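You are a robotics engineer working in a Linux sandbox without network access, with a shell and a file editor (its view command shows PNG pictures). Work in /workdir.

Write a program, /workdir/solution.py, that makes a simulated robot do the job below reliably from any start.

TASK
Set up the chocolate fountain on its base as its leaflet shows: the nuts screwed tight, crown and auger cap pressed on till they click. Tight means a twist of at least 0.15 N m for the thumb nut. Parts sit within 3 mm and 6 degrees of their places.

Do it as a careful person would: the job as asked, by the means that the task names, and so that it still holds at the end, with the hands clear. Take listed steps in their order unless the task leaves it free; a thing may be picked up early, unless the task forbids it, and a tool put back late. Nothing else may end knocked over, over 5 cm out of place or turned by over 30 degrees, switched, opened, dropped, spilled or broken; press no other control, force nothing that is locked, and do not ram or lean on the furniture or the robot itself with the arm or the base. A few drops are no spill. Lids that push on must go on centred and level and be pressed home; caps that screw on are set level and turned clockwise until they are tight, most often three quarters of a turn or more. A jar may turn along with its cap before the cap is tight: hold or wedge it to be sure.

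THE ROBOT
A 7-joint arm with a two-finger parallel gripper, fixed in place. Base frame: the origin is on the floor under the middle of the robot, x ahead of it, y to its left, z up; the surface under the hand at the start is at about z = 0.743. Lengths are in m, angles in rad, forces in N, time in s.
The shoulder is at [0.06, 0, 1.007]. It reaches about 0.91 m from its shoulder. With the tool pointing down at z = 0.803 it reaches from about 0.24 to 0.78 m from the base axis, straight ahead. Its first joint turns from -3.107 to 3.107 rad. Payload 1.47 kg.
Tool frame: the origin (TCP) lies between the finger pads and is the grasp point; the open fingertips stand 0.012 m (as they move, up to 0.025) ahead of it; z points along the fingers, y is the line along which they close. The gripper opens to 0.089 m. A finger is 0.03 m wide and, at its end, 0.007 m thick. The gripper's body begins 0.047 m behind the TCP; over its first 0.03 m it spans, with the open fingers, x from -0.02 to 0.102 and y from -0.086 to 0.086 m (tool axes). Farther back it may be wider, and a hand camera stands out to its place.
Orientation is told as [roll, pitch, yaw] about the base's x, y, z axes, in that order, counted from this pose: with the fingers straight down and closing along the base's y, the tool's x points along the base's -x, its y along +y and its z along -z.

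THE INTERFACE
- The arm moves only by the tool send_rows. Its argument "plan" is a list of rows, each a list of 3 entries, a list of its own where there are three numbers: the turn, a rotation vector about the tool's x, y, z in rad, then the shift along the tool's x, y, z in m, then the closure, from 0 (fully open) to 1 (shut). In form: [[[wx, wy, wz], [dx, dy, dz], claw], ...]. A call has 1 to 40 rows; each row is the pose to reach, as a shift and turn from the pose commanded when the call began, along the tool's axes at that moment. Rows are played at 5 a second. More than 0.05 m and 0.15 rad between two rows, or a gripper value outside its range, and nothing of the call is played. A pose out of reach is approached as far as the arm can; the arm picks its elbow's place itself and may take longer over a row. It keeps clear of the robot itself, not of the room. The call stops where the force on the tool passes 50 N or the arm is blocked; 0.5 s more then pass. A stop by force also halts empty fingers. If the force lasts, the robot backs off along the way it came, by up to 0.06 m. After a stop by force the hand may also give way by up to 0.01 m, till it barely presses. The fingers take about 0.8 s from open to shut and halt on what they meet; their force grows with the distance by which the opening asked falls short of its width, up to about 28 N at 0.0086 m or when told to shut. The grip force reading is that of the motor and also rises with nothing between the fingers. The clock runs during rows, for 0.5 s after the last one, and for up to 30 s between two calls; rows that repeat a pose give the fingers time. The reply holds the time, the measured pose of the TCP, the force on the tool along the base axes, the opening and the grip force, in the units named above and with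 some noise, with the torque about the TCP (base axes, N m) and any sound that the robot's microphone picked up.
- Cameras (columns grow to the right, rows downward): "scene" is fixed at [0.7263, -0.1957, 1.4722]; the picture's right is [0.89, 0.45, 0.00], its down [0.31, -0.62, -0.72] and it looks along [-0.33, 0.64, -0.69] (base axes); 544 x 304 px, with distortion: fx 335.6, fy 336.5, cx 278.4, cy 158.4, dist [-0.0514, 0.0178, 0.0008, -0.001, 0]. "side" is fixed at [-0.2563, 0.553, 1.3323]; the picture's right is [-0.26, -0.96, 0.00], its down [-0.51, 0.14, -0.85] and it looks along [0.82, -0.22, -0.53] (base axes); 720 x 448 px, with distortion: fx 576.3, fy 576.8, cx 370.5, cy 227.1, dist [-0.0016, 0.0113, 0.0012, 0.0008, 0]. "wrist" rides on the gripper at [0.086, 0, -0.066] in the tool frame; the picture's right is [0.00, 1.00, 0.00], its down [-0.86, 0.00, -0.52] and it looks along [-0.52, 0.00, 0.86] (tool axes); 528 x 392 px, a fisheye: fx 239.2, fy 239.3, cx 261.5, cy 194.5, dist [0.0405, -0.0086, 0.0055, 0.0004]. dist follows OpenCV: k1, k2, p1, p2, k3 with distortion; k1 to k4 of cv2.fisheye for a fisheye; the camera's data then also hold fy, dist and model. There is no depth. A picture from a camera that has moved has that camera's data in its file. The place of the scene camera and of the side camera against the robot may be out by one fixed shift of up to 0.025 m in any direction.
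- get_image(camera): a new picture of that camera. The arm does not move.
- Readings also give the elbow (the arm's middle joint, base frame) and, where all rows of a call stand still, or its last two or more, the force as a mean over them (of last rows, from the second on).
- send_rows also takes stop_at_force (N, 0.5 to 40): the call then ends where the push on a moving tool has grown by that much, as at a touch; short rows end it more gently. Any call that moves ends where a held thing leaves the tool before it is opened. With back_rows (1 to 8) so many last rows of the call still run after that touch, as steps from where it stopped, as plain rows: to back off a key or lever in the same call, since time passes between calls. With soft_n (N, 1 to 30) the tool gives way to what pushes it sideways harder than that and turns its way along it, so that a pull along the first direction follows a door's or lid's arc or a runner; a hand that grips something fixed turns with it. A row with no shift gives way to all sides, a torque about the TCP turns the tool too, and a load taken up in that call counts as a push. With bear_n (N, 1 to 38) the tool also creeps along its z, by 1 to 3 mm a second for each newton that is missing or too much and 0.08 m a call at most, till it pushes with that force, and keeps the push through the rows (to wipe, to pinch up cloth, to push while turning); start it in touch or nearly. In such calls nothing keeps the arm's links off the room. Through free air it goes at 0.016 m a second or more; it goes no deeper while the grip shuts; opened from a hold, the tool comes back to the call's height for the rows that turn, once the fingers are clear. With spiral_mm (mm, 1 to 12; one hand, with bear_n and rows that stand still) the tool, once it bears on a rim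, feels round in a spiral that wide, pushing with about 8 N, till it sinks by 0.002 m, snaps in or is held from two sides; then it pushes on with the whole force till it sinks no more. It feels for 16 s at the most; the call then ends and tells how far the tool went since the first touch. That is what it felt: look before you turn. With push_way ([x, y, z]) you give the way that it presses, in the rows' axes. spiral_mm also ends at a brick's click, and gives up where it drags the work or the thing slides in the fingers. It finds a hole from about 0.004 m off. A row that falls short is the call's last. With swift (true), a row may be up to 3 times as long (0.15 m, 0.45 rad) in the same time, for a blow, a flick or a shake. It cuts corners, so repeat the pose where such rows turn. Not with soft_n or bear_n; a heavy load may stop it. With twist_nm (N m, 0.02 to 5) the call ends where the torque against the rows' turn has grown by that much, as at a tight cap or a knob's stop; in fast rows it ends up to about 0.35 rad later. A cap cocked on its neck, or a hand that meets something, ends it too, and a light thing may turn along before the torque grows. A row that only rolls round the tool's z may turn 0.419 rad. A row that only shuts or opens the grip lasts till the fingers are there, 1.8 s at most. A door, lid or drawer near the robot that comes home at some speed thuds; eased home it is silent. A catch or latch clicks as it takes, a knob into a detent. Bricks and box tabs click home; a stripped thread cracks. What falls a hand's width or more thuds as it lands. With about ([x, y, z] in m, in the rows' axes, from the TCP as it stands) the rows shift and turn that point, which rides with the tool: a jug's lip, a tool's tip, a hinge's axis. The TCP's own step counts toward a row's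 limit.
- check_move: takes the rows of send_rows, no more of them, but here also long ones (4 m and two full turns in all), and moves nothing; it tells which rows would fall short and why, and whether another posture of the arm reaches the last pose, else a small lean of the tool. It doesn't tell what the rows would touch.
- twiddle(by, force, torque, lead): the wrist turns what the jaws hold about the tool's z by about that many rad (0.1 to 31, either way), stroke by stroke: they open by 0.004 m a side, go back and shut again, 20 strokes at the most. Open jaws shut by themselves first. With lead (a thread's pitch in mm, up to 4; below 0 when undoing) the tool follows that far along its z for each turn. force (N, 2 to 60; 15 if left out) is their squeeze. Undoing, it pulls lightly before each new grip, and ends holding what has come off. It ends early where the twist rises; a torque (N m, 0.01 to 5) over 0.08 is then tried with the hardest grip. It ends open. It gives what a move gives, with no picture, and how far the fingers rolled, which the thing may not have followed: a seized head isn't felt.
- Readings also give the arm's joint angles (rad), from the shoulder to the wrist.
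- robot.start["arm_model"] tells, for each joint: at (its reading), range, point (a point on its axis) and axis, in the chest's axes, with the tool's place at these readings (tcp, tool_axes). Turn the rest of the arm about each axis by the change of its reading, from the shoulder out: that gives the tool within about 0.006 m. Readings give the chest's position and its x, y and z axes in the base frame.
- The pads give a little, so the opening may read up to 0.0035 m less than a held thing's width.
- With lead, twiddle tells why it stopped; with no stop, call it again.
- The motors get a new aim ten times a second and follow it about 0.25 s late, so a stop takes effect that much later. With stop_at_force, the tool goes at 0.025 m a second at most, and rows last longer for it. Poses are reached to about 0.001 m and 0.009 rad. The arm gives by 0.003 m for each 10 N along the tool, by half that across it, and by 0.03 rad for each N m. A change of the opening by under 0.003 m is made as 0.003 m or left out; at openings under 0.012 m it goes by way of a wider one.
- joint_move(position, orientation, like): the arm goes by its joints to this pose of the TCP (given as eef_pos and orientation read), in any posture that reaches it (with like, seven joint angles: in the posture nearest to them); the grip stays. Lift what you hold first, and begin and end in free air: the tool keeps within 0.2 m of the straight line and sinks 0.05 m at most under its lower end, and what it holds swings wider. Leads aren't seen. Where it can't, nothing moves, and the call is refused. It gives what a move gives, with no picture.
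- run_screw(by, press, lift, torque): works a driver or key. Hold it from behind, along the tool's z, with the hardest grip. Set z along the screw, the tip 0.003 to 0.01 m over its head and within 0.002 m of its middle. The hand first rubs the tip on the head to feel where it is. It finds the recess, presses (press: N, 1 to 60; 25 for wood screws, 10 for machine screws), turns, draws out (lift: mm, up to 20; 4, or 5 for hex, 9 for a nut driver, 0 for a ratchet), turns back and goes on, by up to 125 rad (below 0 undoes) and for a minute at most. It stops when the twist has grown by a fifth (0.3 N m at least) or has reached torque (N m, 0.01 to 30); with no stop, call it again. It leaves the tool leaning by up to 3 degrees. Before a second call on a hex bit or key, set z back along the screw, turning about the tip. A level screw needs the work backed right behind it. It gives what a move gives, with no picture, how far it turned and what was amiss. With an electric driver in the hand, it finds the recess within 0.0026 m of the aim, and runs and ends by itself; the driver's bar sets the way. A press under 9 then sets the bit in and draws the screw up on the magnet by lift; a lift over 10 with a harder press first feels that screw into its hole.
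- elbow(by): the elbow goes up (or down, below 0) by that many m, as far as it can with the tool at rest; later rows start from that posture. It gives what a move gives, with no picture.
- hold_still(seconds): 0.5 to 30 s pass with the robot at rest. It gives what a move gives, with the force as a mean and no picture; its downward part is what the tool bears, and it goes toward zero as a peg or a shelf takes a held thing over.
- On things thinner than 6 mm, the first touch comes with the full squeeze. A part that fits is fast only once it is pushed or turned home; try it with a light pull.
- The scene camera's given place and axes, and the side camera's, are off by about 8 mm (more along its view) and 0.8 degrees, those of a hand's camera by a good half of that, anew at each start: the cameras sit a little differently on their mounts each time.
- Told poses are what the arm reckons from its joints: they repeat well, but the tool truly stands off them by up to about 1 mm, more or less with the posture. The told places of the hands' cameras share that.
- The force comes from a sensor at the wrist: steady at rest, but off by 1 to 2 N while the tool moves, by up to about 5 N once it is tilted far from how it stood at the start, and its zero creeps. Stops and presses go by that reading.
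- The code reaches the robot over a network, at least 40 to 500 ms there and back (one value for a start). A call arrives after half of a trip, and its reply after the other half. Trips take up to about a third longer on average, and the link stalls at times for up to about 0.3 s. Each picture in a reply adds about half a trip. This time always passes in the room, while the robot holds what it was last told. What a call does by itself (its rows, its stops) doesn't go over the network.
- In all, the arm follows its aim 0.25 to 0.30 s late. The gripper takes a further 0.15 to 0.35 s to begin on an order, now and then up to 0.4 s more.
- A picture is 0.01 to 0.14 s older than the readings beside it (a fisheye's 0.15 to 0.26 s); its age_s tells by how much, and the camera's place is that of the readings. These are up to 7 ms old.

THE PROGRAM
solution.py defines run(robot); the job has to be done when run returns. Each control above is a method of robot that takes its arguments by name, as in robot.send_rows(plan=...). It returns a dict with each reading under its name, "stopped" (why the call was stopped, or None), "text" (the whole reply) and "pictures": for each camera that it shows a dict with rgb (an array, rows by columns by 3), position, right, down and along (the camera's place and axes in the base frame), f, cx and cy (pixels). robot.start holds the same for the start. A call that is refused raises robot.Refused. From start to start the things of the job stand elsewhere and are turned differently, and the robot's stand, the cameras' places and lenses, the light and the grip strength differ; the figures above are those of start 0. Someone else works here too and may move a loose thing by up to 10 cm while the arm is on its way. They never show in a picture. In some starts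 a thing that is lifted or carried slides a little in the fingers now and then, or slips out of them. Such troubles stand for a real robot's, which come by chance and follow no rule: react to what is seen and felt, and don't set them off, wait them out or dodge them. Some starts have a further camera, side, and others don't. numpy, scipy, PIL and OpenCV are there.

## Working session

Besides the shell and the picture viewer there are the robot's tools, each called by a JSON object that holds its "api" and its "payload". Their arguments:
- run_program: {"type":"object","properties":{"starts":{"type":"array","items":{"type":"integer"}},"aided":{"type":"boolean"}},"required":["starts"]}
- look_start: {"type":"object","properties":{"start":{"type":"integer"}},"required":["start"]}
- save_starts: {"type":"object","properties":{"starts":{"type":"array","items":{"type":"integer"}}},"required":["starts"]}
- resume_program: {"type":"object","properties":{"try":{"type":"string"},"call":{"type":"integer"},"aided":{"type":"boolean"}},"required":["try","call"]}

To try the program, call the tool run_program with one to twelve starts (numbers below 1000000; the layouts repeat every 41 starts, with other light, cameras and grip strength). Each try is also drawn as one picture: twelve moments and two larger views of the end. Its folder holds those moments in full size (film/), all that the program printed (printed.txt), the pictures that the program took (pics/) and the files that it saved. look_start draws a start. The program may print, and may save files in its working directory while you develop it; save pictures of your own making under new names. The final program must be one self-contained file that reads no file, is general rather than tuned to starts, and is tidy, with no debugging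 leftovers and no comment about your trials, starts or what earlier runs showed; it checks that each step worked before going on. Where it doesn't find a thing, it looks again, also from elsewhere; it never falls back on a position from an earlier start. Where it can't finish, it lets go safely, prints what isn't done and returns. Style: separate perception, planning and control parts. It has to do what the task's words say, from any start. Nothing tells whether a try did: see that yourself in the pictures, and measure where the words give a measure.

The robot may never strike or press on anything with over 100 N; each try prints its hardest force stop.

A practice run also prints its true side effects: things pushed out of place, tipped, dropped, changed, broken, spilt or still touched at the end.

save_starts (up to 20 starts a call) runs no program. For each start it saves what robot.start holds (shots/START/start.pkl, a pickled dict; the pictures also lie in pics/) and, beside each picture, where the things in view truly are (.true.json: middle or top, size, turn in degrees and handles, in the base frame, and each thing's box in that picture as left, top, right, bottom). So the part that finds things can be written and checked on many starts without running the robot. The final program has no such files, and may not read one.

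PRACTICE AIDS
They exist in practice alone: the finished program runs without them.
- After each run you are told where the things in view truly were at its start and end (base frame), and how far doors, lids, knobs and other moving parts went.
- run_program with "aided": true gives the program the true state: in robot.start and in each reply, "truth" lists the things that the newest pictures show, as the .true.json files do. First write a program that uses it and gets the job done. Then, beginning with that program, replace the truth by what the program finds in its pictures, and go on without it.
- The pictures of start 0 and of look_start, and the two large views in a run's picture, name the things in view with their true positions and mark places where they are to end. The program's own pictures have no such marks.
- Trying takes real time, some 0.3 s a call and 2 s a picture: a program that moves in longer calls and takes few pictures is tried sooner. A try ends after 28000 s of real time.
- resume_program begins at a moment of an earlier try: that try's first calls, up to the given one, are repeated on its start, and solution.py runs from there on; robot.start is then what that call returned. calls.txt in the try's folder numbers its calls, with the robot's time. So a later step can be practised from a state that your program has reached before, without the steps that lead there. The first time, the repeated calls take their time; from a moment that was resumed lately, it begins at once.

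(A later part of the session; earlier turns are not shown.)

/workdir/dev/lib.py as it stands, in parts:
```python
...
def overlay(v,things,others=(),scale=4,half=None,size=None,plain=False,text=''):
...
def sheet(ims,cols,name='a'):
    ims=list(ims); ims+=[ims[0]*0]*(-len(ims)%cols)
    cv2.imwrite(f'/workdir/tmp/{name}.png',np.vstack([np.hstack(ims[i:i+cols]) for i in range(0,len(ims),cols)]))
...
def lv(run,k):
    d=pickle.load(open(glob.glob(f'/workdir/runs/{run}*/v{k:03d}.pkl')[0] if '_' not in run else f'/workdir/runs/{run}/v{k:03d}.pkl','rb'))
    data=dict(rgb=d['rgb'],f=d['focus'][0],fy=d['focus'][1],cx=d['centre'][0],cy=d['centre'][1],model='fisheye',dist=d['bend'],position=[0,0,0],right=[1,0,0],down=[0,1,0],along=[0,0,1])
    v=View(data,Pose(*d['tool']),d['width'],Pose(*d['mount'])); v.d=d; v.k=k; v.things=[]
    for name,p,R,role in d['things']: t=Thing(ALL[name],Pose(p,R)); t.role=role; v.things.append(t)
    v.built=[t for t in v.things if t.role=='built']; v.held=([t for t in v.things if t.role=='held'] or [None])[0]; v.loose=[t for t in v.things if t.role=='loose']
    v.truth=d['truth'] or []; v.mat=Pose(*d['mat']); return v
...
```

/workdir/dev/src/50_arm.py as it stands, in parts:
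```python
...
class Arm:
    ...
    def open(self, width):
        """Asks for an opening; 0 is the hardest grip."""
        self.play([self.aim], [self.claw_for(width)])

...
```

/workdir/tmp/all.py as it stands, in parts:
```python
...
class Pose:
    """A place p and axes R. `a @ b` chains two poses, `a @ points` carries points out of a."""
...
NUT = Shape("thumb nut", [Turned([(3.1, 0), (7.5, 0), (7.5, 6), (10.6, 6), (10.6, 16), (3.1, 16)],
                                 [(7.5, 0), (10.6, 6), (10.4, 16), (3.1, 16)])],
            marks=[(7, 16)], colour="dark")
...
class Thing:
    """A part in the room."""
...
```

{"api": "run_program", "payload": {"starts": [0,1,2,3,4,5,7,8,10,20], "aided": true}}

```text
start 0: the program ran to its end; ended at 1672 s after 703 calls; force stops 0; side effects: none; picture: runs/026_start0/film.png
truly, at the start (base frame, m): fountain base middle [0.536, 0.45, 0.791], turned -47.0 degrees; shaft seal middle [0.325, 0.567, 0.748], turned 16.0 degrees; fountain auger middle [0.38, 0.497, 0.824], turned -45.0 degrees; fountain tower middle [0.427, 0.649, 0.822], turned 94.0 degrees; crumb screen middle [0.258, 0.471, 0.755], turned -44.0 degrees; largest tier middle [0.712, 0.314, 0.756], turned -47.0 degrees; large tier middle [0.508, 0.165, 0.756], turned -120.0 degrees; small tier middle [0.584, 0.27, 0.756], turned -42.0 degrees; smallest tier middle [0.435, 0.287, 0.756], turned -23.0 degrees; thumb nut middle [0.369, 0.546, 0.751], turned 115.0 degrees; thumb nut middle [0.644, 0.378, 0.751], turned 31.0 degrees; thumb nut middle [0.383, 0.225, 0.75], turned 119.0 degrees; fountain crown middle [0.369, 0.379, 0.754], turned 96.0 degrees; auger cap middle [0.316, 0.31, 0.757], turned -53.0 degrees; lantern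 cell middle [0.649, 0.058, 0.774], turned -45.0 degrees; lantern cell middle [0.697, 0.106, 0.774], turned -45.0 degrees
truly, at the end (base frame, m): fountain base middle [0.547, 0.439, 0.791], turned -41.0 degrees; shaft seal middle [0.548, 0.439, 0.82], turned -126.0 degrees; fountain auger middle [0.547, 0.439, 0.906], turned -41.0 degrees; fountain tower middle [0.536, 0.441, 0.894], turned 79.0 degrees; crumb screen middle [0.547, 0.439, 0.827], turned -43.0 degrees; largest tier middle [0.548, 0.439, 0.865], turned -158.0 degrees; large tier middle [0.547, 0.439, 0.894], turned -51.0 degrees; small tier middle [0.547, 0.439, 0.921], turned -64.0 degrees; smallest tier middle [0.547, 0.439, 0.947], turned -164.0 degrees; thumb nut middle [0.563, 0.392, 0.827], turned -165.0 degrees; thumb nut middle [0.499, 0.448, 0.827], turned -133.0 degrees; fountain crown middle [0.548, 0.439, 0.975], turned -157.0 degrees; auger cap middle [0.548, 0.439, 0.986], turned 64.0 degrees; chocolate fountain leaflet middle [0.748, 0.631, 0.873], turned -45.0 degrees
Once more: the smallest tier does not sit right.
time 1672.3 calls 703 views 94

start 1: the program ran to its end; ended at 1484 s after 707 calls; force stops 0; side effects: none; picture: runs/026_start1/film.png
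truly, at the start (base frame, m): fountain base middle [0.61, 0.391, 0.791], turned -47.0 degrees; shaft seal middle [0.441, 0.636, 0.748], turned -51.0 degrees; fountain auger middle [0.451, 0.426, 0.824], turned -45.0 degrees; fountain tower middle [0.543, 0.601, 0.822], turned -141.0 degrees; crumb screen middle [0.319, 0.402, 0.755], turned -45.0 degrees; largest tier middle [0.784, 0.239, 0.756], turned -45.0 degrees; large tier middle [0.634, 0.078, 0.756], turned -45.0 degrees; small tier middle [0.655, 0.204, 0.756], turned -45.0 degrees; smallest tier middle [0.552, 0.236, 0.756], turned -49.0 degrees; thumb nut middle [0.499, 0.479, 0.751], turned 37.0 degrees; thumb nut middle [0.459, 0.25, 0.751], turned -1.0 degrees; thumb nut middle [0.594, 0.159, 0.751], turned -149.0 degrees; fountain crown middle [0.438, 0.316, 0.754], turned 47.0 degrees; auger cap middle [0.547, 0.119, 0.757], turned -28.0 degrees
truly, at the end (base frame, m): fountain base middle [0.605, 0.392, 0.791], turned -46.0 degrees; shaft seal middle [0.605, 0.392, 0.82], turned -110.0 degrees; fountain auger middle [0.605, 0.392, 0.906], turned 44.0 degrees; fountain tower middle [0.607, 0.38, 0.894], turned -167.0 degrees; crumb screen middle [0.605, 0.392, 0.827], turned 61.0 degrees; largest tier middle [0.605, 0.392, 0.865], turned -1.0 degrees; large tier middle [0.605, 0.391, 0.894], turned 169.0 degrees; small tier middle [0.605, 0.392, 0.921], turned -52.0 degrees; smallest tier middle [0.605, 0.392, 0.947], turned -126.0 degrees; thumb nut middle [0.64, 0.425, 0.827], turned -108.0 degrees; thumb nut middle [0.616, 0.344, 0.827], turned -14.0 degrees; thumb nut middle [0.558, 0.406, 0.827], turned 104.0 degrees; fountain crown middle [0.605, 0.392, 0.975], turned 130.0 degrees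; auger cap middle [0.605, 0.392, 0.986], turned -147.0 degrees; chocolate fountain leaflet middle [0.798, 0.612, 0.873], turned -45.0 degrees
Once more: the shaft seal does not sit right.
time 1483.9 calls 707 views 89

start 2: the program ran to its end; ended at 1558 s after 746 calls; force stops 0; side effects: none; picture: runs/026_start2/film.png
truly, at the start (base frame, m): fountain base middle [0.506, 0.427, 0.791], turned 46.0 degrees; shaft seal middle [0.415, 0.52, 0.748], turned -90.0 degrees; fountain auger middle [0.309, 0.426, 0.824], turned -45.0 degrees; fountain tower middle [0.27, 0.51, 0.822], turned -48.0 degrees; crumb screen middle [0.174, 0.41, 0.755], turned -44.0 degrees; largest tier middle [0.666, 0.278, 0.756], turned 93.0 degrees; large tier middle [0.494, 0.043, 0.756], turned 110.0 degrees; small tier middle [0.484, 0.222, 0.756], turned -49.0 degrees; smallest tier middle [0.367, 0.254, 0.756], turned 146.0 degrees; thumb nut middle [0.259, 0.24, 0.751], turned 70.0 degrees; thumb nut middle [0.346, 0.165, 0.751], turned -60.0 degrees; thumb nut middle [0.223, 0.299, 0.751], turned 19.0 degrees; fountain crown middle [0.297, 0.347, 0.754], turned -116.0 degrees; auger cap middle [0.569, 0.147, 0.757], turned 108.0 degrees
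truly, at the end (base frame, m): fountain base middle [0.503, 0.425, 0.791], turned 44.0 degrees; shaft seal middle [0.503, 0.425, 0.82], turned 156.0 degrees; fountain auger middle [0.504, 0.425, 0.906], turned 134.0 degrees; fountain tower middle [0.496, 0.434, 0.894], turned 44.0 degrees; crumb screen middle [0.504, 0.425, 0.827], turned 52.0 degrees; largest tier middle [0.504, 0.425, 0.865], turned 147.0 degrees; large tier middle [0.504, 0.425, 0.894], turned -8.0 degrees; small tier middle [0.504, 0.425, 0.921], turned -75.0 degrees; smallest tier middle [0.504, 0.425, 0.947], turned 121.0 degrees; thumb nut middle [0.469, 0.46, 0.827], turned 27.0 degrees; thumb nut middle [0.551, 0.438, 0.827], turned -3.0 degrees; thumb nut middle [0.49, 0.378, 0.827], turned 109.0 degrees; fountain crown middle [0.504, 0.425, 0.975], turned -4.0 degrees; auger cap middle [0.504, 0.425, 0.986], turned 2.0 degrees; chocolate fountain leaflet middle [0.696, 0.573, 0.873], turned -52.0 degrees
Once more: the shaft seal is no longer where it was.
Once more: the crumb screen is held so that it cannot be put on.
Once more: the crumb screen is held so that it cannot be put on.
time 1558.0 calls 746 views 97

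start 3: the program ran to its end; ended at 1512 s after 728 calls; force stops 0; side effects: none; picture: runs/026_start3/film.png
truly, at the start (base frame, m): fountain base middle [0.55, -0.217, 0.791], turned -90.0 degrees; shaft seal middle [0.64, 0.038, 0.748], turned 167.0 degrees; fountain auger middle [0.47, -0.067, 0.824], turned -90.0 degrees; fountain tower middle [0.545, 0.043, 0.822], turned 93.0 degrees; crumb screen middle [0.365, 0.011, 0.755], turned -90.0 degrees; largest tier middle [0.609, -0.394, 0.756], turned -94.0 degrees; large tier middle [0.353, -0.443, 0.756], turned -90.0 degrees; small tier middle [0.48, -0.424, 0.756], turned -91.0 degrees; smallest tier middle [0.368, -0.249, 0.756], turned -98.0 degrees; thumb nut middle [0.278, -0.321, 0.749], turned -161.0 degrees; thumb nut middle [0.423, -0.092, 0.751], turned -72.0 degrees; thumb nut middle [0.588, -0.046, 0.751], turned -136.0 degrees; fountain crown middle [0.375, -0.16, 0.754], turned -168.0 degrees; auger cap middle [0.291, -0.264, 0.757], turned -38.0 degrees; lantern cell middle [0.418, -0.568, 0.774], turned -90.0 degrees; lantern cell middle [0.35, -0.568, 0.774], turned -90.0 degrees
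truly, at the end (base frame, m): fountain base middle [0.55, -0.217, 0.791], turned -90.0 degrees; shaft seal middle [0.55, -0.217, 0.82], turned -148.0 degrees; fountain auger middle [0.549, -0.217, 0.906], turned 90.0 degrees; fountain tower middle [0.543, -0.227, 0.894], turned 150.0 degrees; crumb screen middle [0.55, -0.216, 0.827], turned 41.0 degrees; largest tier middle [0.55, -0.217, 0.865], turned 96.0 degrees; large tier middle [0.549, -0.217, 0.894], turned -37.0 degrees; small tier middle [0.549, -0.217, 0.921], turned 70.0 degrees; smallest tier middle [0.549, -0.216, 0.947], turned -77.0 degrees; thumb nut middle [0.525, -0.174, 0.827], turned -61.0 degrees; thumb nut middle [0.525, -0.259, 0.827], turned 80.0 degrees; thumb nut middle [0.599, -0.217, 0.827], turned 88.0 degrees; fountain crown middle [0.549, -0.216, 0.975], turned 102.0 degrees; auger cap middle [0.549, -0.216, 0.986], turned -134.0 degrees; chocolate fountain leaflet middle [0.817, -0.256, 0.873], turned -89.0 degrees
Once more: the fountain is not seen where it was.
Once more: the fountain is not seen where it was.
Once more: the tower is no longer where it was.
Once more: the crumb screen is held so that it cannot be put on.
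Once more: the crumb screen is held so that it cannot be put on.
time 1512.4 calls 728 views 108

start 4: the program ran to its end; ended at 1437 s after 671 calls; force stops 0; side effects: none; picture: runs/026_start4/film.png
truly, at the start (base frame, m): fountain base middle [0.55, -0.107, 0.791], turned -90.0 degrees; shaft seal middle [0.505, 0.126, 0.748], turned -178.0 degrees; fountain auger middle [0.47, 0.033, 0.824], turned -90.0 degrees; fountain tower middle [0.644, 0.137, 0.821], turned -75.0 degrees; crumb screen middle [0.365, 0.111, 0.755], turned -90.0 degrees; largest tier middle [0.573, -0.335, 0.756], turned -90.0 degrees; large tier middle [0.318, -0.324, 0.756], turned 94.0 degrees; small tier middle [0.448, -0.298, 0.756], turned -93.0 degrees; smallest tier middle [0.378, -0.193, 0.756], turned -99.0 degrees; thumb nut middle [0.544, 0.074, 0.751], turned 97.0 degrees; thumb nut middle [0.306, -0.206, 0.751], turned 32.0 degrees; thumb nut middle [0.412, -0.097, 0.751], turned -77.0 degrees; fountain crown middle [0.404, -0.009, 0.754], turned -67.0 degrees; auger cap middle [0.342, -0.087, 0.757], turned 64.0 degrees; lantern cell middle [0.418, -0.468, 0.774], turned -90.0 degrees; lantern cell middle [0.35, -0.468, 0.774], turned -90.0 degrees
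truly, at the end (base frame, m): fountain base middle [0.55, -0.107, 0.791], turned -90.0 degrees; shaft seal middle [0.55, -0.107, 0.82], turned 94.0 degrees; fountain auger middle [0.55, -0.107, 0.906], turned 89.0 degrees; fountain tower middle [0.562, -0.107, 0.894], turned -90.0 degrees; crumb screen middle [0.55, -0.106, 0.827], turned 5.0 degrees; largest tier middle [0.55, -0.107, 0.865], turned 109.0 degrees; large tier middle [0.549, -0.107, 0.894], turned 3.0 degrees; small tier middle [0.55, -0.108, 0.921], turned -64.0 degrees; smallest tier middle [0.55, -0.108, 0.947], turned -60.0 degrees; thumb nut middle [0.599, -0.107, 0.827], turned -103.0 degrees; thumb nut middle [0.525, -0.149, 0.827], turned 47.0 degrees; thumb nut middle [0.525, -0.064, 0.827], turned 147.0 degrees; fountain crown middle [0.55, -0.107, 0.975], turned 29.0 degrees; auger cap middle [0.55, -0.107, 0.986], turned -171.0 degrees; chocolate fountain leaflet middle [0.814, -0.213, 0.873], turned -82.0 degrees
Once more: the crumb screen is held so that it cannot be put on.
Once more: the crumb screen is held so that it cannot be put on.
Once more: there is no free way.
Once more: the smallest tier does not sit right.
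Once more: the smallest tier does not sit right.
time 1436.7 calls 671 views 99

start 5: the program ran to its end; ended at 1489 s after 687 calls; force stops 0; side effects: none; picture: runs/026_start5/film.png
truly, at the start (base frame, m): fountain base middle [0.535, 0.384, 0.791], turned -45.0 degrees; shaft seal middle [0.295, 0.291, 0.748], turned -45.0 degrees; fountain auger middle [0.38, 0.426, 0.824], turned -45.0 degrees; fountain tower middle [0.354, 0.537, 0.822], turned -146.0 degrees; crumb screen middle [0.25, 0.407, 0.755], turned -45.0 degrees; largest tier middle [0.737, 0.289, 0.756], turned -8.0 degrees; large tier middle [0.549, 0.042, 0.756], turned -101.0 degrees; small tier middle [0.584, 0.204, 0.756], turned -45.0 degrees; smallest tier middle [0.477, 0.232, 0.756], turned -45.0 degrees; thumb nut middle [0.464, 0.506, 0.751], turned -120.0 degrees; thumb nut middle [0.346, 0.204, 0.751], turned 144.0 degrees; thumb nut middle [0.655, 0.156, 0.751], turned 119.0 degrees; fountain crown middle [0.407, 0.287, 0.754], turned 16.0 degrees; auger cap middle [0.432, 0.171, 0.757], turned -92.0 degrees
truly, at the end (base frame, m): fountain base middle [0.531, 0.398, 0.791], turned -41.0 degrees; shaft seal middle [0.531, 0.398, 0.82], turned -46.0 degrees; fountain auger middle [0.531, 0.398, 0.906], turned 139.0 degrees; fountain tower middle [0.539, 0.407, 0.894], turned -41.0 degrees; crumb screen middle [0.531, 0.399, 0.827], turned 56.0 degrees; largest tier middle [0.531, 0.398, 0.865], turned -139.0 degrees; large tier middle [0.532, 0.398, 0.894], turned -23.0 degrees; small tier middle [0.531, 0.398, 0.921], turned 123.0 degrees; smallest tier middle [0.532, 0.398, 0.947], turned 114.0 degrees; thumb nut middle [0.547, 0.351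, 0.827], turned 6.0 degrees; thumb nut middle [0.483, 0.407, 0.827], turned 22.0 degrees; fountain crown middle [0.532, 0.398, 0.975], turned 155.0 degrees; auger cap middle [0.532, 0.398, 0.986], turned 156.0 degrees; chocolate fountain leaflet middle [0.766, 0.559, 0.873], turned -48.0 degrees
Once more: the smallest tier does not sit right.
time 1489.1 calls 687 views 90

start 7: the program ran to its end; ended at 1787 s after 853 calls; force stops 0; side effects: none; picture: runs/026_start7/film.png
truly, at the start (base frame, m): fountain base middle [0.55, -0.107, 0.791], turned -90.0 degrees; shaft seal middle [0.327, -0.094, 0.748], turned -83.0 degrees; fountain auger middle [0.47, 0.033, 0.824], turned -90.0 degrees; fountain tower middle [0.627, 0.07, 0.822], turned -101.0 degrees; crumb screen middle [0.354, 0.107, 0.755], turned -89.0 degrees; largest tier middle [0.638, -0.314, 0.756], turned -7.0 degrees; large tier middle [0.353, -0.343, 0.756], turned -90.0 degrees; small tier middle [0.488, -0.281, 0.756], turned -160.0 degrees; smallest tier middle [0.356, -0.191, 0.756], turned 10.0 degrees; thumb nut middle [0.427, -0.193, 0.751], turned 62.0 degrees; thumb nut middle [0.468, -0.367, 0.751], turned -59.0 degrees; thumb nut middle [0.462, 0.092, 0.751], turned -126.0 degrees; fountain crown middle [0.394, -0.082, 0.754], turned -83.0 degrees; auger cap middle [0.286, -0.258, 0.757], turned -96.0 degrees
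truly, at the end (base frame, m): fountain base middle [0.55, -0.107, 0.791], turned -90.0 degrees; shaft seal middle [0.55, -0.107, 0.82], turned -73.0 degrees; fountain auger middle [0.55, -0.107, 0.906], turned 0.0 degrees; fountain tower middle [0.561, -0.106, 0.894], turned -90.0 degrees; crumb screen middle [0.55, -0.106, 0.827], turned 4.0 degrees; largest tier middle [0.55, -0.106, 0.865], turned -177.0 degrees; large tier middle [0.549, -0.107, 0.894], turned -170.0 degrees; small tier middle [0.55, -0.107, 0.921], turned -39.0 degrees; smallest tier middle [0.549, -0.106, 0.947], turned 60.0 degrees; thumb nut middle [0.525, -0.149, 0.827], turned 53.0 degrees; thumb nut middle [0.599, -0.107, 0.827], turned 74.0 degrees; thumb nut middle [0.525, -0.065, 0.827], turned -122.0 degrees; fountain crown middle [0.55, -0.106, 0.975], turned -142.0 degrees; auger cap middle [0.55, -0.106, 0.986], turned 175.0 degrees; chocolate fountain leaflet middle [0.861, -0.112, 0.873], turned -90.0 degrees
Once more: the auger is no longer where it was.
Once more: the fountain is not seen where it was.
Once more: the fountain is not seen where it was.
Once more: the tower is no longer where it was.
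Once more: the tower does not go down.
Once more: the tower is no longer where it was.
Once more: the tower is no longer where it was.
time 1786.8 calls 853 views 123

start 8: the program ran to its end; ended at 1606 s after 650 calls; force stops 0; side effects: none; picture: runs/026_start8/film.png
truly, at the start (base frame, m): fountain base middle [0.55, -0.157, 0.791], turned -90.0 degrees; shaft seal middle [0.458, 0.066, 0.748], turned -132.0 degrees; fountain auger middle [0.47, -0.017, 0.824], turned -90.0 degrees; fountain tower middle [0.568, 0.021, 0.822], turned -143.0 degrees; crumb screen middle [0.335, 0.07, 0.755], turned 169.0 degrees; largest tier middle [0.573, -0.385, 0.756], turned -90.0 degrees; large tier middle [0.353, -0.393, 0.756], turned -90.0 degrees; small tier middle [0.457, -0.319, 0.756], turned -90.0 degrees; smallest tier middle [0.39, -0.207, 0.756], turned -71.0 degrees; thumb nut middle [0.473, -0.397, 0.751], turned -117.0 degrees; thumb nut middle [0.319, -0.201, 0.751], turned -96.0 degrees; thumb nut middle [0.278, -0.26, 0.75], turned 125.0 degrees; fountain crown middle [0.299, -0.071, 0.754], turned -78.0 degrees; auger cap middle [0.403, -0.056, 0.757], turned 110.0 degrees; lantern cell middle [0.35, -0.518, 0.774], turned -90.0 degrees; lantern cell middle [0.418, -0.518, 0.774], turned -90.0 degrees
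truly, at the end (base frame, m): fountain base middle [0.55, -0.157, 0.791], turned -90.0 degrees; shaft seal middle [0.55, -0.157, 0.82], turned 156.0 degrees; fountain auger middle [0.55, -0.157, 0.906], turned -1.0 degrees; fountain tower middle [0.544, -0.167, 0.894], turned 151.0 degrees; crumb screen middle [0.551, -0.157, 0.827], turned 23.0 degrees; largest tier middle [0.55, -0.157, 0.865], turned 130.0 degrees; large tier middle [0.549, -0.157, 0.894], turned -170.0 degrees; small tier middle [0.55, -0.157, 0.921], turned 39.0 degrees; smallest tier middle [0.55, -0.157, 0.947], turned 48.0 degrees; thumb nut middle [0.599, -0.157, 0.827], turned 26.0 degrees; thumb nut middle [0.525, -0.199, 0.827], turned 94.0 degrees; thumb nut middle [0.526, -0.115, 0.827], turned -122.0 degrees; fountain crown middle [0.55, -0.157, 0.975], turned 171.0 degrees; auger cap middle [0.55, -0.157, 0.986], turned -140.0 degrees; chocolate fountain leaflet middle [0.809, -0.122, 0.873], turned -84.0 degrees
Once more: the crumb screen is held so that it cannot be put on.
Once more: the crumb screen is held so that it cannot be put on.
Once more: the large tier does not sit right.
Once more: the smallest tier does not sit right.
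time 1605.5 calls 650 views 94

start 10: the program ran to its end; ended at 2876 s after 1467 calls; force stops 0; side effects: none; picture: runs/026_start10/film.png
truly, at the start (base frame, m): fountain base middle [0.648, 0.349, 0.791], turned -44.0 degrees; shaft seal middle [0.408, 0.476, 0.748], turned 67.0 degrees; fountain auger middle [0.486, 0.391, 0.824], turned -45.0 degrees; fountain tower middle [0.535, 0.562, 0.822], turned -79.0 degrees; crumb screen middle [0.329, 0.346, 0.755], turned -67.0 degrees; largest tier middle [0.827, 0.232, 0.756], turned 1.0 degrees; large tier middle [0.669, 0.042, 0.756], turned -45.0 degrees; small tier middle [0.69, 0.168, 0.756], turned -45.0 degrees; smallest tier middle [0.569, 0.216, 0.756], turned -45.0 degrees; thumb nut middle [0.541, 0.064, 0.75], turned -131.0 degrees; thumb nut middle [0.586, 0.466, 0.751], turned -153.0 degrees; thumb nut middle [0.503, 0.447, 0.751], turned 30.0 degrees; fountain crown middle [0.487, 0.286, 0.754], turned -56.0 degrees; auger cap middle [0.521, 0.14, 0.757], turned -15.0 degrees
truly, at the end (base frame, m): fountain base middle [0.636, 0.33, 0.791], turned -49.0 degrees; shaft seal middle [0.636, 0.33, 0.82], turned 128.0 degrees; fountain auger middle [0.636, 0.33, 0.906], turned 131.0 degrees; fountain tower middle [0.646, 0.338, 0.894], turned -49.0 degrees; crumb screen middle [0.637, 0.33, 0.827], turned 43.0 degrees; largest tier middle [0.637, 0.33, 0.865], turned 51.0 degrees; large tier middle [0.669, 0.042, 0.756], turned -45.0 degrees; small tier middle [0.69, 0.168, 0.756], turned -45.0 degrees; smallest tier middle [0.569, 0.216, 0.756], turned -45.0 degrees; thumb nut middle [0.645, 0.282, 0.827], turned 79.0 degrees; thumb nut middle [0.59,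 0.346, 0.827], turned -173.0 degrees; thumb nut middle [0.673, 0.362, 0.827], turned 167.0 degrees; fountain crown middle [0.487, 0.286, 0.754], turned -56.0 degrees; auger cap middle [0.521, 0.14, 0.757], turned -15.0 degrees; lantern cell middle [0.755, -0.048, 0.774], turned -45.0 degrees; lantern cell middle [0.803, 0.0, 0.774], turned -45.0 degrees
Once more: the thumb nut does not go down.
Once more: a thumb nut does not get tight.
Once more: the largest tier does not sit right.
Once more: the largest tier does not sit right.
Once more: the fingers did not close on the largest tier.
Once more: the largest tier is not to be found.
Once more: the largest tier is not to be found.
Once more: the largest tier is not to be found.
Stopped: the largest tier is not to be found. Not done: largest tier, large tier, small tier, smallest tier, crown, auger cap.
time 2876.2 calls 1467 views 107

start 20: the program ran to its end; ended at 971 s after 423 calls; force stops 1, the hardest at 50 N; side effects: ln lid is still touched; picture: runs/026_start20/film.png
truly, at the start (base frame, m): fountain base middle [0.552, -0.095, 0.791], turned -92.0 degrees; shaft seal middle [0.39, -0.002, 0.748], turned 112.0 degrees; fountain auger middle [0.47, 0.033, 0.824], turned -90.0 degrees; fountain tower middle [0.648, 0.129, 0.821], turned -81.0 degrees; crumb screen middle [0.365, 0.111, 0.755], turned -90.0 degrees; largest tier middle [0.594, -0.327, 0.756], turned -83.0 degrees; large tier middle [0.353, -0.343, 0.756], turned -90.0 degrees; small tier middle [0.457, -0.269, 0.756], turned -90.0 degrees; smallest tier middle [0.491, 0.104, 0.756], turned 88.0 degrees; thumb nut middle [0.411, -0.194, 0.751], turned -74.0 degrees; thumb nut middle [0.274, -0.163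, 0.75], turned -107.0 degrees; thumb nut middle [0.384, -0.067, 0.751], turned 103.0 degrees; fountain crown middle [0.346, -0.142, 0.754], turned -3.0 degrees; auger cap middle [0.441, -0.364, 0.757], turned -100.0 degrees
truly, at the end (base frame, m): fountain base middle [0.552, -0.095, 0.791], turned -93.0 degrees; shaft seal middle [0.553, -0.095, 0.82], turned 59.0 degrees; fountain auger middle [0.552, -0.094, 0.906], turned 87.0 degrees; fountain tower middle [0.564, -0.095, 0.894], turned -93.0 degrees; crumb screen middle [0.365, 0.111, 0.755], turned -90.0 degrees; largest tier middle [0.594, -0.327, 0.756], turned -83.0 degrees; large tier middle [0.353, -0.343, 0.756], turned -90.0 degrees; small tier middle [0.457, -0.269, 0.756], turned -90.0 degrees; smallest tier middle [0.491, 0.104, 0.756], turned 88.0 degrees; thumb nut middle [0.601, -0.097, 0.827], turned 34.0 degrees; thumb nut middle [0.56, -0.039, 0.823], turned -162.0 degrees; thumb nut middle [0.526, -0.136, 0.827], turned 73.0 degrees; fountain crown middle [0.346, -0.142, 0.754], turned -3.0 degrees; auger cap middle [0.441, -0.364, 0.757], turned -100.0 degrees; battery lid middle [0.523, -0.508, 0.765], turned -90.0 degrees; lantern cell middle [0.418, -0.536, 0.774], turned -90.0 degrees
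Once more: the fingers did not close on the thumb nut.
Once more: the thumb nut is not seen between the fingers.
Once more: the thumb nut is no longer where it was.
Once more: the thumb nut is not to be found.
Once more: the thumb nut is not to be found.
Once more: the thumb nut is not to be found.
Stopped: the thumb nut is no longer where it was. Not done: thumb nut, crumb screen, largest tier, large tier, small tier, smallest tier, crown, auger cap.
time 970.8 calls 423 views 68
```

```bash
cd /workdir
n=$(grep -n 'DONE 5' runs/026_start20/log.txt | head -1 | awk '{print $2}'); W=190 dev/L 026_start20 | awk -v n=$n '$1>=n' | grep -v -E '^ *[0-9]+ [0-9.]+ [<>] (lower_to|recover)' | cut -c1-190 | head -50; grep -n -E 'stopped.*(50|passed|blocked)' runs/026_start20/log.txt | cut -c1-260
```

```text
 284 651.8 = fit_fountain <base [551.6 -96.4 815.6] t0.0 y-2.6 s0.65> -> <base [551.9 -96.6 815.4] t0.0 y-2.7 s0.65> 0.4900
 284 651.8 = fit_seated <thumb nut [ 524.8 -138.2 819.8] t0.0 s0.49> -> <thumb nut [ 525.2 -138.4 819.6] t1.7 s0.42> 0.4161
 284 651.8 < sits True cpu0
 284 651.8 < fit_next DONE 5 cpu1
 284 651.8 > fit_next
 284 651.8 > pick <thumb nut [ 270.4 -163.9 741.8] t20.7 s0.54> None
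 288 657.9 = refit <thumb nut [ 270.4 -163.9 741.8] t20.7 s0.54> -> <thumb nut [ 269.8 -163.9 741.4] t15.1 s0.44> True
 291 661.0 = refit <thumb nut [ 269.8 -163.9 741.4] t15.1 s0.44> -> <thumb nut [ 270.6 -163.1 740.9] t9.5 s0.34> True
 296 668.7 TROUBLE pick the fingers did not close on the thumb nut
 298 671.7 > fit_next
 298 671.7 > survey [thumb nut crumb screen largest tier large tier small tier smallest tier crown auger cap]
 315 701.3 = fit_fountain <base [551.9 -96.6 815.4] t0.0 y-2.7 s0.65> -> <base [552.1 -96. 815.6] t0.0 y-2.9 s0.65> 0.6086
 315 701.3 = fit_fountain <base [551.9 -96.3 815.4] t0.0 y-2.7 s0.65> -> <base [552. -96. 815.6] t0.0 y-2.9 s0.65> 0.6081
 315 701.3 < survey [<base [552.1 -96. 815.6] t0.0 y-2.9 s0.65> <shaft seal [552.1 -96. 815.6] t0.0 s0.80> <auger [552.1 -96. 825.6] t0.0 y87.3 s0.56> <tower [552.1 -96. 815.6] t0.0 
 315 701.3 > pick <thumb nut [ 276.7 -162.4 741.7] t3.9 s0.50> None
 318 719.9 = refit <thumb nut [ 276.7 -162.4 741.7] t3.9 s0.50> -> <thumb nut [ 275.2 -162.6 741.6] t3.5 s0.32> True
 321 723.0 = refit <thumb nut [ 275.2 -162.6 741.6] t3.5 s0.32> -> <thumb nut [ 275.2 -160.4 741.7] t3.2 s0.31> True
 327 731.2 = fit_held <thumb nut [ 274.7 -160.6 781.7] t3.1 s0.31> -> <thumb nut [ 274.9 -160. 782.9] t7.2 s0.25> 0.2487
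 327 731.2 > bring seat[529.4 -51.7 819.6]
 332 743.3 = fit_held <thumb nut [529.3 -52. 838. ] t0.2 s0.25> -> <thumb nut [529.5 -52.1 838.3] t0.2 s0.14> 0.1351
 332 743.3 TROUBLE bring the thumb nut is not seen between the fingers
 334 744.6 = fit_held <thumb nut [529.3 -52. 838. ] t0.2 s0.14> -> <thumb nut [529.5 -52.1 838.3] t0.3 s0.15> 0.1476
 336 747.6 > fit_next
 336 747.6 > survey [thumb nut crumb screen largest tier large tier small tier smallest tier crown auger cap]
 351 775.3 = fit_fountain <base [552.1 -96. 815.6] t0.0 y-2.9 s0.65> -> <base [552.2 -95.3 815.2] t0.0 y-3.0 s0.65> 0.6021
 351 775.3 = fit_fountain <base [552. -95.9 815.6] t0.0 y-2.9 s0.65> -> <base [552.2 -95.3 815.2] t0.0 y-3.0 s0.65> 0.6014
 351 775.3 < survey [<base [552.2 -95.3 815.2] t0.0 y-3.0 s0.65> <shaft seal [552.2 -95.3 815.2] t0.0 s0.80> <auger [552.2 -95.3 825.2] t0.0 y87.3 s0.56> <tower [552.2 -95.3 815.2] t0.0 
 351 775.3 > pick <thumb nut [ 516. -511.2 743.1] t14.4 s0.40> None
 354 793.0 = refit <thumb nut [ 516. -511.2 743.1] t14.4 s0.40> -> <thumb nut [ 516.6 -511.1 743.3] t17.1 s0.24> True
 360 799.7 = refit <thumb nut [ 516.6 -511.1 743.3] t17.1 s0.24> -> <thumb nut [ 516.6 -511.1 743.3] t17.1 s0.00> False
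 360 799.7 TROUBLE pick the thumb nut is no longer where it was
 362 803.3 > fit_next
 362 803.3 > survey [thumb nut crumb screen largest tier large tier small tier smallest tier crown auger cap]
 375 824.7 TROUBLE travel there is no free way
 375 824.7 TROUBLE travel there is no free way
 375 824.7 = fit_fountain <base [552.2 -95.3 815.2] t0.0 y-3.0 s0.65> -> <base [552.3 -95.7 815.2] t0.0 y-3.0 s0.65> 0.6116
 375 824.7 = fit_fountain <base [552.1 -96.1 815.2] t0.0 y-3.0 s0.65> -> <base [552.3 -95.7 815.3] t0.0 y-3.0 s0.65> 0.6129
 375 824.7 TROUBLE travel there is no free way
 375 824.7 TROUBLE travel there is no free way
 375 824.7 TROUBLE travel there is no free way
 375 824.7 TROUBLE travel there is no free way
 375 824.7 TROUBLE travel there is no free way
 375 824.7 TROUBLE travel there is no free way
 375 824.7 = fit_fountain <base [552.3 -95.7 815.3] t0.0 y-3.0 s0.65> -> <base [552.3 -95.7 815.3] t0.0 y-3.0 s0.65> 0.6128
 375 824.7 = fit_fountain <base [552.1 -96.1 815.3] t0.0 y-3.0 s0.65> -> <base [552.3 -95.7 815.3] t0.0 y-3.0 s0.65> 0.6128
 375 824.7 < survey [<base [552.3 -95.7 815.3] t0.0 y-3.0 s0.65> <shaft seal [552.3 -95.7 815.3] t0.0 s0.80> <auger [552.3 -95.7 825.3] t0.0 y87.2 s0.56> <tower [552.3 -95.7 815.3] t0.0 
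 375 824.7 TROUBLE fit_next the thumb nut is not to be found
 377 848.6 > fit_next
 377 848.6 > survey [thumb nut crumb screen largest tier large tier small tier smallest tier crown auger cap]
 386 861.8 TROUBLE travel there is no free way
486: 295  667.5    . send 1  [ 268.1 -175.3  778.6] F [ 1.3 -0.1  0.6] T0.06 h48.4 w 12.0 g 28 q [1.6 2.8 0.8] stopped in row 1: the force on the tool passed its limit at 50 N (the readings are from af
```

View /workdir/runs/026_start20/film.png

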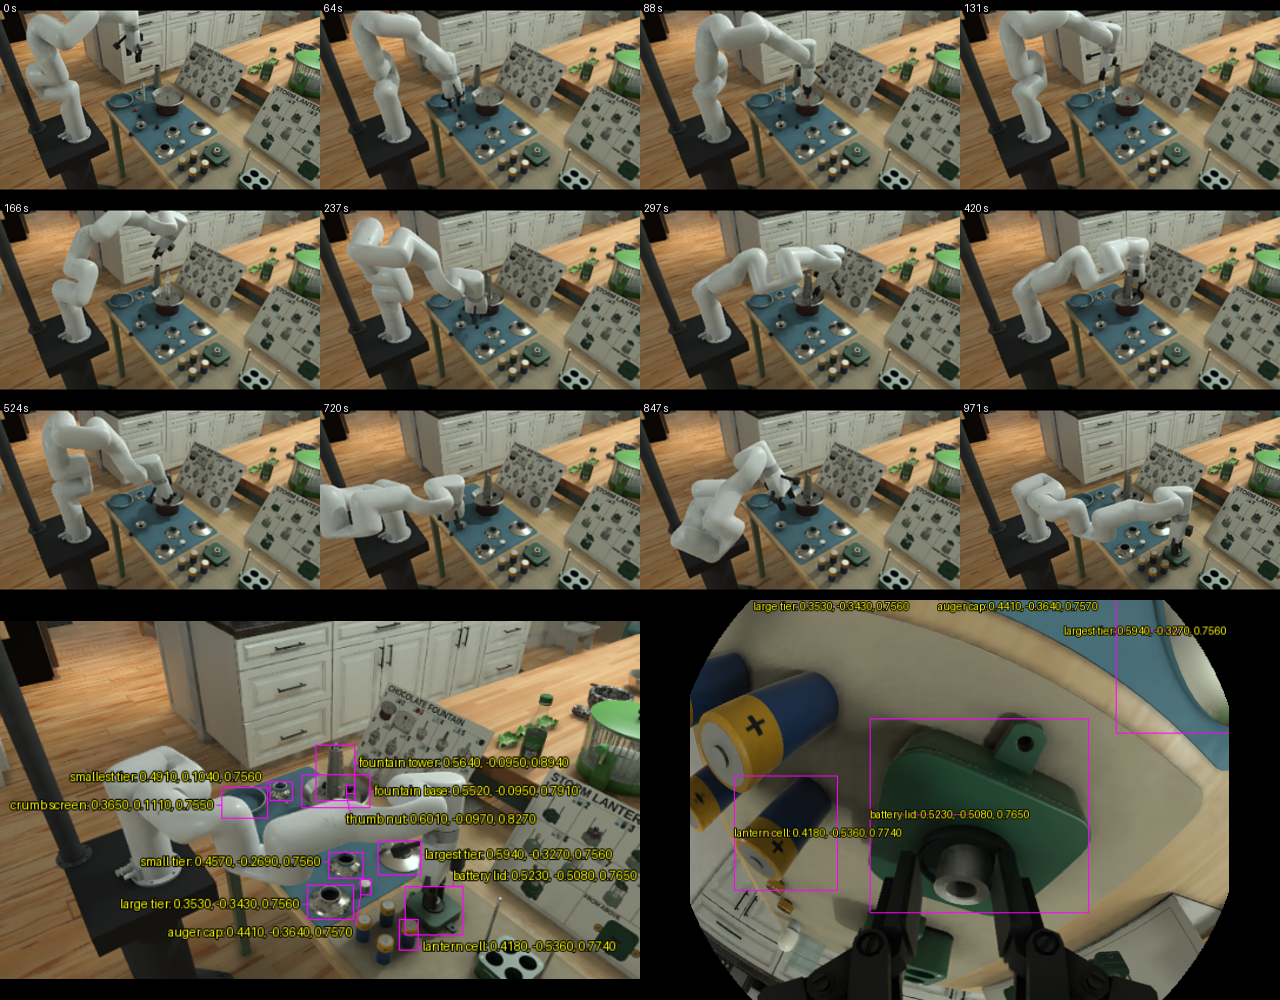

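```bash
cd /workdir && dev/L 026_start20 284 332 | grep -E 'view|\. ' | cut -c1-150 | head -40; python3 - <<'EOF'
exec(open('dev/lib.py').read())
for k in range(30,52):
    v=lv('026_start20',k)
    print(k,v.d['call'],[(t['centre'],t['tilt']) for t in v.truth if t['name']=='thumb nut' and t['centre'][0]<0.3 or t['name']=='thumb nut' and abs(t['centre'][1]+.05)<.015 and t['centre'][2]>.8])
EOF
```

```text
 284 651.8 view 32
 285 655.6 . send 12 [ 272.5 -171. 845.2] F [ 0.5 -0.3 0.4] T0.01 h48.5 w 34.5 g 0 q [2. 2.7 1.1]
 286 656.8 . send 3 [ 273.2 -170.1 844.9] F [ 0.6 -0.3 0.3] T0.02 h48.5 w 34.5 g 0 q [2. 2.7 1.1]
 287 657.9 . hold 0 [ 273.2 -170.1 845. ] F [ 0.5 -0.5 0.3] T0.00 h48.5 w 34.5 g 0 q [2. 2.7 1.1]
 288 657.9 view 33
 289 660.0 . send 6 [ 270.3 -172. 799.6] F [0.8 0.1 0.3] T0.03 h48.2 w 34.5 g 0 q [1.8 2.8 0.9]
 290 661.0 . hold 0 [ 270.3 -172.1 799.6] F [0.9 0.3 0.3] T0.03 h48.2 w 34.5 g 0 q [1.8 2.8 0.9]
 291 661.0 view 34
 292 662.9 . send 5 [ 268.6 -173.9 797.8] F [1. 0.1 0.3] T0.04 h48.5 w 34.5 g 0 q [1.7 2.8 0.9]
 293 664.1 . send 3 [ 267.2 -174.1 797.7] F [0.9 0.1 0.6] T0.05 h48.5 w 34.5 g 0 q [1.7 2.8 0.9]
 294 666.1 . send 7 {'stop_at_force': 4.0} [ 267.1 -173.1 773.3] F [ 1.2 -0.2 0.6] T0.06 h48.5 w 34.5 g 0 q [1.6 2.8 0.8]
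 295 667.5 . send 1 [ 268.1 -175.3 778.6] F [ 1.3 -0.1 0.6] T0.06 h48.4 w 12.0 g 28 q [1.6 2.8 0.8] stopped in row 1: the force on the tool passed its
 296 668.7 . send 1 [ 268.1 -175.4 778.5] F [ 0.8 -0.3 0.4] T0.03 h48.4 w 34.5 g 0 q [1.6 2.8 0.8]
 297 669.9 . send 1 [ 268.1 -175.4 778.5] F [ 0.8 -0.2 0.3] T0.03 h48.4 w 40.4 g 0 q [1.6 2.8 0.8]
 298 671.7 . send 6 [ 267.7 -175.4 838.3] F [ 1.1 -0.3 0.1] T0.05 h48.4 w 40.4 g 0 q [1.9 2.7 1.1]
 299 677.5 . send 21 [309.3 143.4 960. ] F [ 0.7 -0.2 -0.1] T-0.02 h152.1 w 88.8 g 0 q [2.8 2.7 1.3]
 300 678.7 . send 3 [309.3 143.3 959.9] F [ 1.1 -0.3 0.1] T-0.02 h151.8 w 88.8 g 0 q [2.8 2.8 1.3]
 301 679.9 . send 3 [310.2 142.7 960.8] F [ 1. -0.5 -0.4] T0.00 h151.8 w 88.8 g 0 q [2.8 2.8 1.3]
 302 681.0 . hold 0 [310.2 142.7 960.8] F [ 1. -0.3 -0.2] T-0.02 h151.8 w 88.8 g 0 q [2.8 2.8 1.3]
 303 681.0 view 35
 304 683.9 . send 9 [346.5 -20.3 961.2] F [ 0.8 -0.1 -0.2] T-0.04 h118.0 w 88.8 g 0 q [2.6 2.7 1.4]
 305 685.0 . hold 0 [346.5 -20.3 961.2] F [ 0.7 0. -0.1] T-0.04 h118.0 w 88.8 g 0 q [2.6 2.7 1.4]
 306 685.0 view 36
 307 688.2 . send 11 [ 341.1 -223.8 961.6] F [ 0.6 -0.1 0. ] T-0.02 h122.6 w 88.8 g 0 q [2.2 2.7 1.4]
 308 689.3 . hold 0 [ 341.2 -223.8 961.7] F [ 0.5 -0.2 0. ] T-0.02 h122.6 w 88.8 g 0 q [2.2 2.7 1.4]
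 309 689.3 view 37
 310 692.3 . send 10 [ 534.6 -220.6 961.4] F [ 0.5 0. -0.2] T-0.02 h120.2 w 88.8 g 0 q [1.8 2.1 1.3]
 311 693.4 . hold 0 [ 534.5 -220.7 961.3] F [ 0.4 0. -0.3] T-0.01 h120.2 w 88.8 g 0 q [1.8 2.1 1.3]
 312 693.4 view 38
 313 700.2 . send 28 [511.2 40.8 960.6] F [ 0.5 -0.3 0.7] T0.05 h-139.1 w 88.8 g 0 q [1.9 2.4 1.2]
 314 701.3 . hold 0 [511.3 40.6 960.8] F [ 0.8 -0.4 0.7] T0.06 h-139.1 w 88.8 g 0 q [1.9 2.4 1.2]
 315 701.3 view 39
 315 701.3 = fit_fountain <base [551.9 -96.6 815.4] t0.0 y-2.7 s0.65> -> <base [552.1 -96. 815.6] t0.0 y-2.9 s0.65> 0.6086
 315 701.3 = fit_fountain <base [551.9 -96.3 815.4] t0.0 y-2.7 s0.65> -> <base [552. -96. 815.6] t0.0 y-2.9 s0.65> 0.6081
 315 701.3 < survey [<base [552.1 -96. 815.6] t0.0 y-2.9 s0.65> <shaft seal [552.1 -96. 815.6] t0.0 s0.80> <auger [552.1 -96. 825.6] t0.0 y87.3 s0.56>
 316 718.8 . send 26 [ 276.3 -174.2 843.6] F [1.1 0. 0.3] T0.06 h79.4 w 34.1 g 0 q [1.8 2.6 1.3]
 317 719.9 . hold 0 [ 276.4 -174.1 843.6] F [1. 0. 0.4] T0.05 h79.4 w 34.1 g 0 q [1.8 2.6 1.3]
 318 719.9 view 40
 319 721.9 . send 6 [ 274.8 -174.5 797.9] F [1.2 0.1 0.5] T0.06 h79.3 w 34.5 g 0 q [1.6 2.6 1.3]
 320 723.0 . hold 0 [ 274.8 -174.5 797.9] F [1.3 0. 0.5] T0.06 h79.3 w 34.5 g 0 q [1.6 2.6 1.3]
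30 216 [([0.274, -0.163, 0.75], 51)]
31 220 [([0.274, -0.163, 0.75], 51)]
32 284 [([0.274, -0.163, 0.75], 51)]
33 288 [([0.274, -0.163, 0.75], 51)]
34 291 [([0.274, -0.163, 0.75], 51)]
35 303 [([0.278, -0.162, 0.751], 56)]
36 306 [([0.278, -0.162, 0.751], 56)]
37 309 [([0.278, -0.162, 0.751], 56)]
38 312 [([0.278, -0.162, 0.751], 56)]
39 315 [([0.278, -0.162, 0.751], 56)]
40 318 [([0.278, -0.162, 0.751], 56)]
41 321 [([0.278, -0.162, 0.751], 56)]
42 327 [([0.276, -0.162, 0.791], 58)]
43 332 [([0.528, -0.05, 0.846], 68)]
44 334 [([0.528, -0.05, 0.846], 68)]
45 339 [([0.56, -0.039, 0.823], 180)]
46 342 [([0.56, -0.039, 0.823], 180)]
47 345 [([0.56, -0.039, 0.823], 180)]
48 348 [([0.56, -0.039, 0.823], 180)]
49 351 [([0.56, -0.039, 0.823], 180)]
50 354 [([0.56, -0.039, 0.823], 180)]
51 360 [([0.56, -0.039, 0.823], 180)]
```

```bash
cd /workdir && python3 - <<'EOF'
exec(open('dev/lib.py').read())
ims=[]
for k,p in [(1,(.274,-.163,.743)),(2,(.274,-.163,.743)),(33,(.274,-.163,.743)),(34,(.274,-.163,.743)),(41,(.278,-.162,.743)),(42,(.276,-.162,.783)),(43,(.528,-.05,.838)),(45,(.56,-.039,.815)),(48,(.56,-.039,.815)),(49,(.56,-.039,.815))]:
    v=lv('026_start20',k); ims.append(overlay(v,[Thing(NUT,Pose(p))],size=260,half=34 if k in(33,34,41,42,43) else 22,plain=True,text=str(k)))
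sheet(ims,5)
EOF
```

```text
(no output)
```

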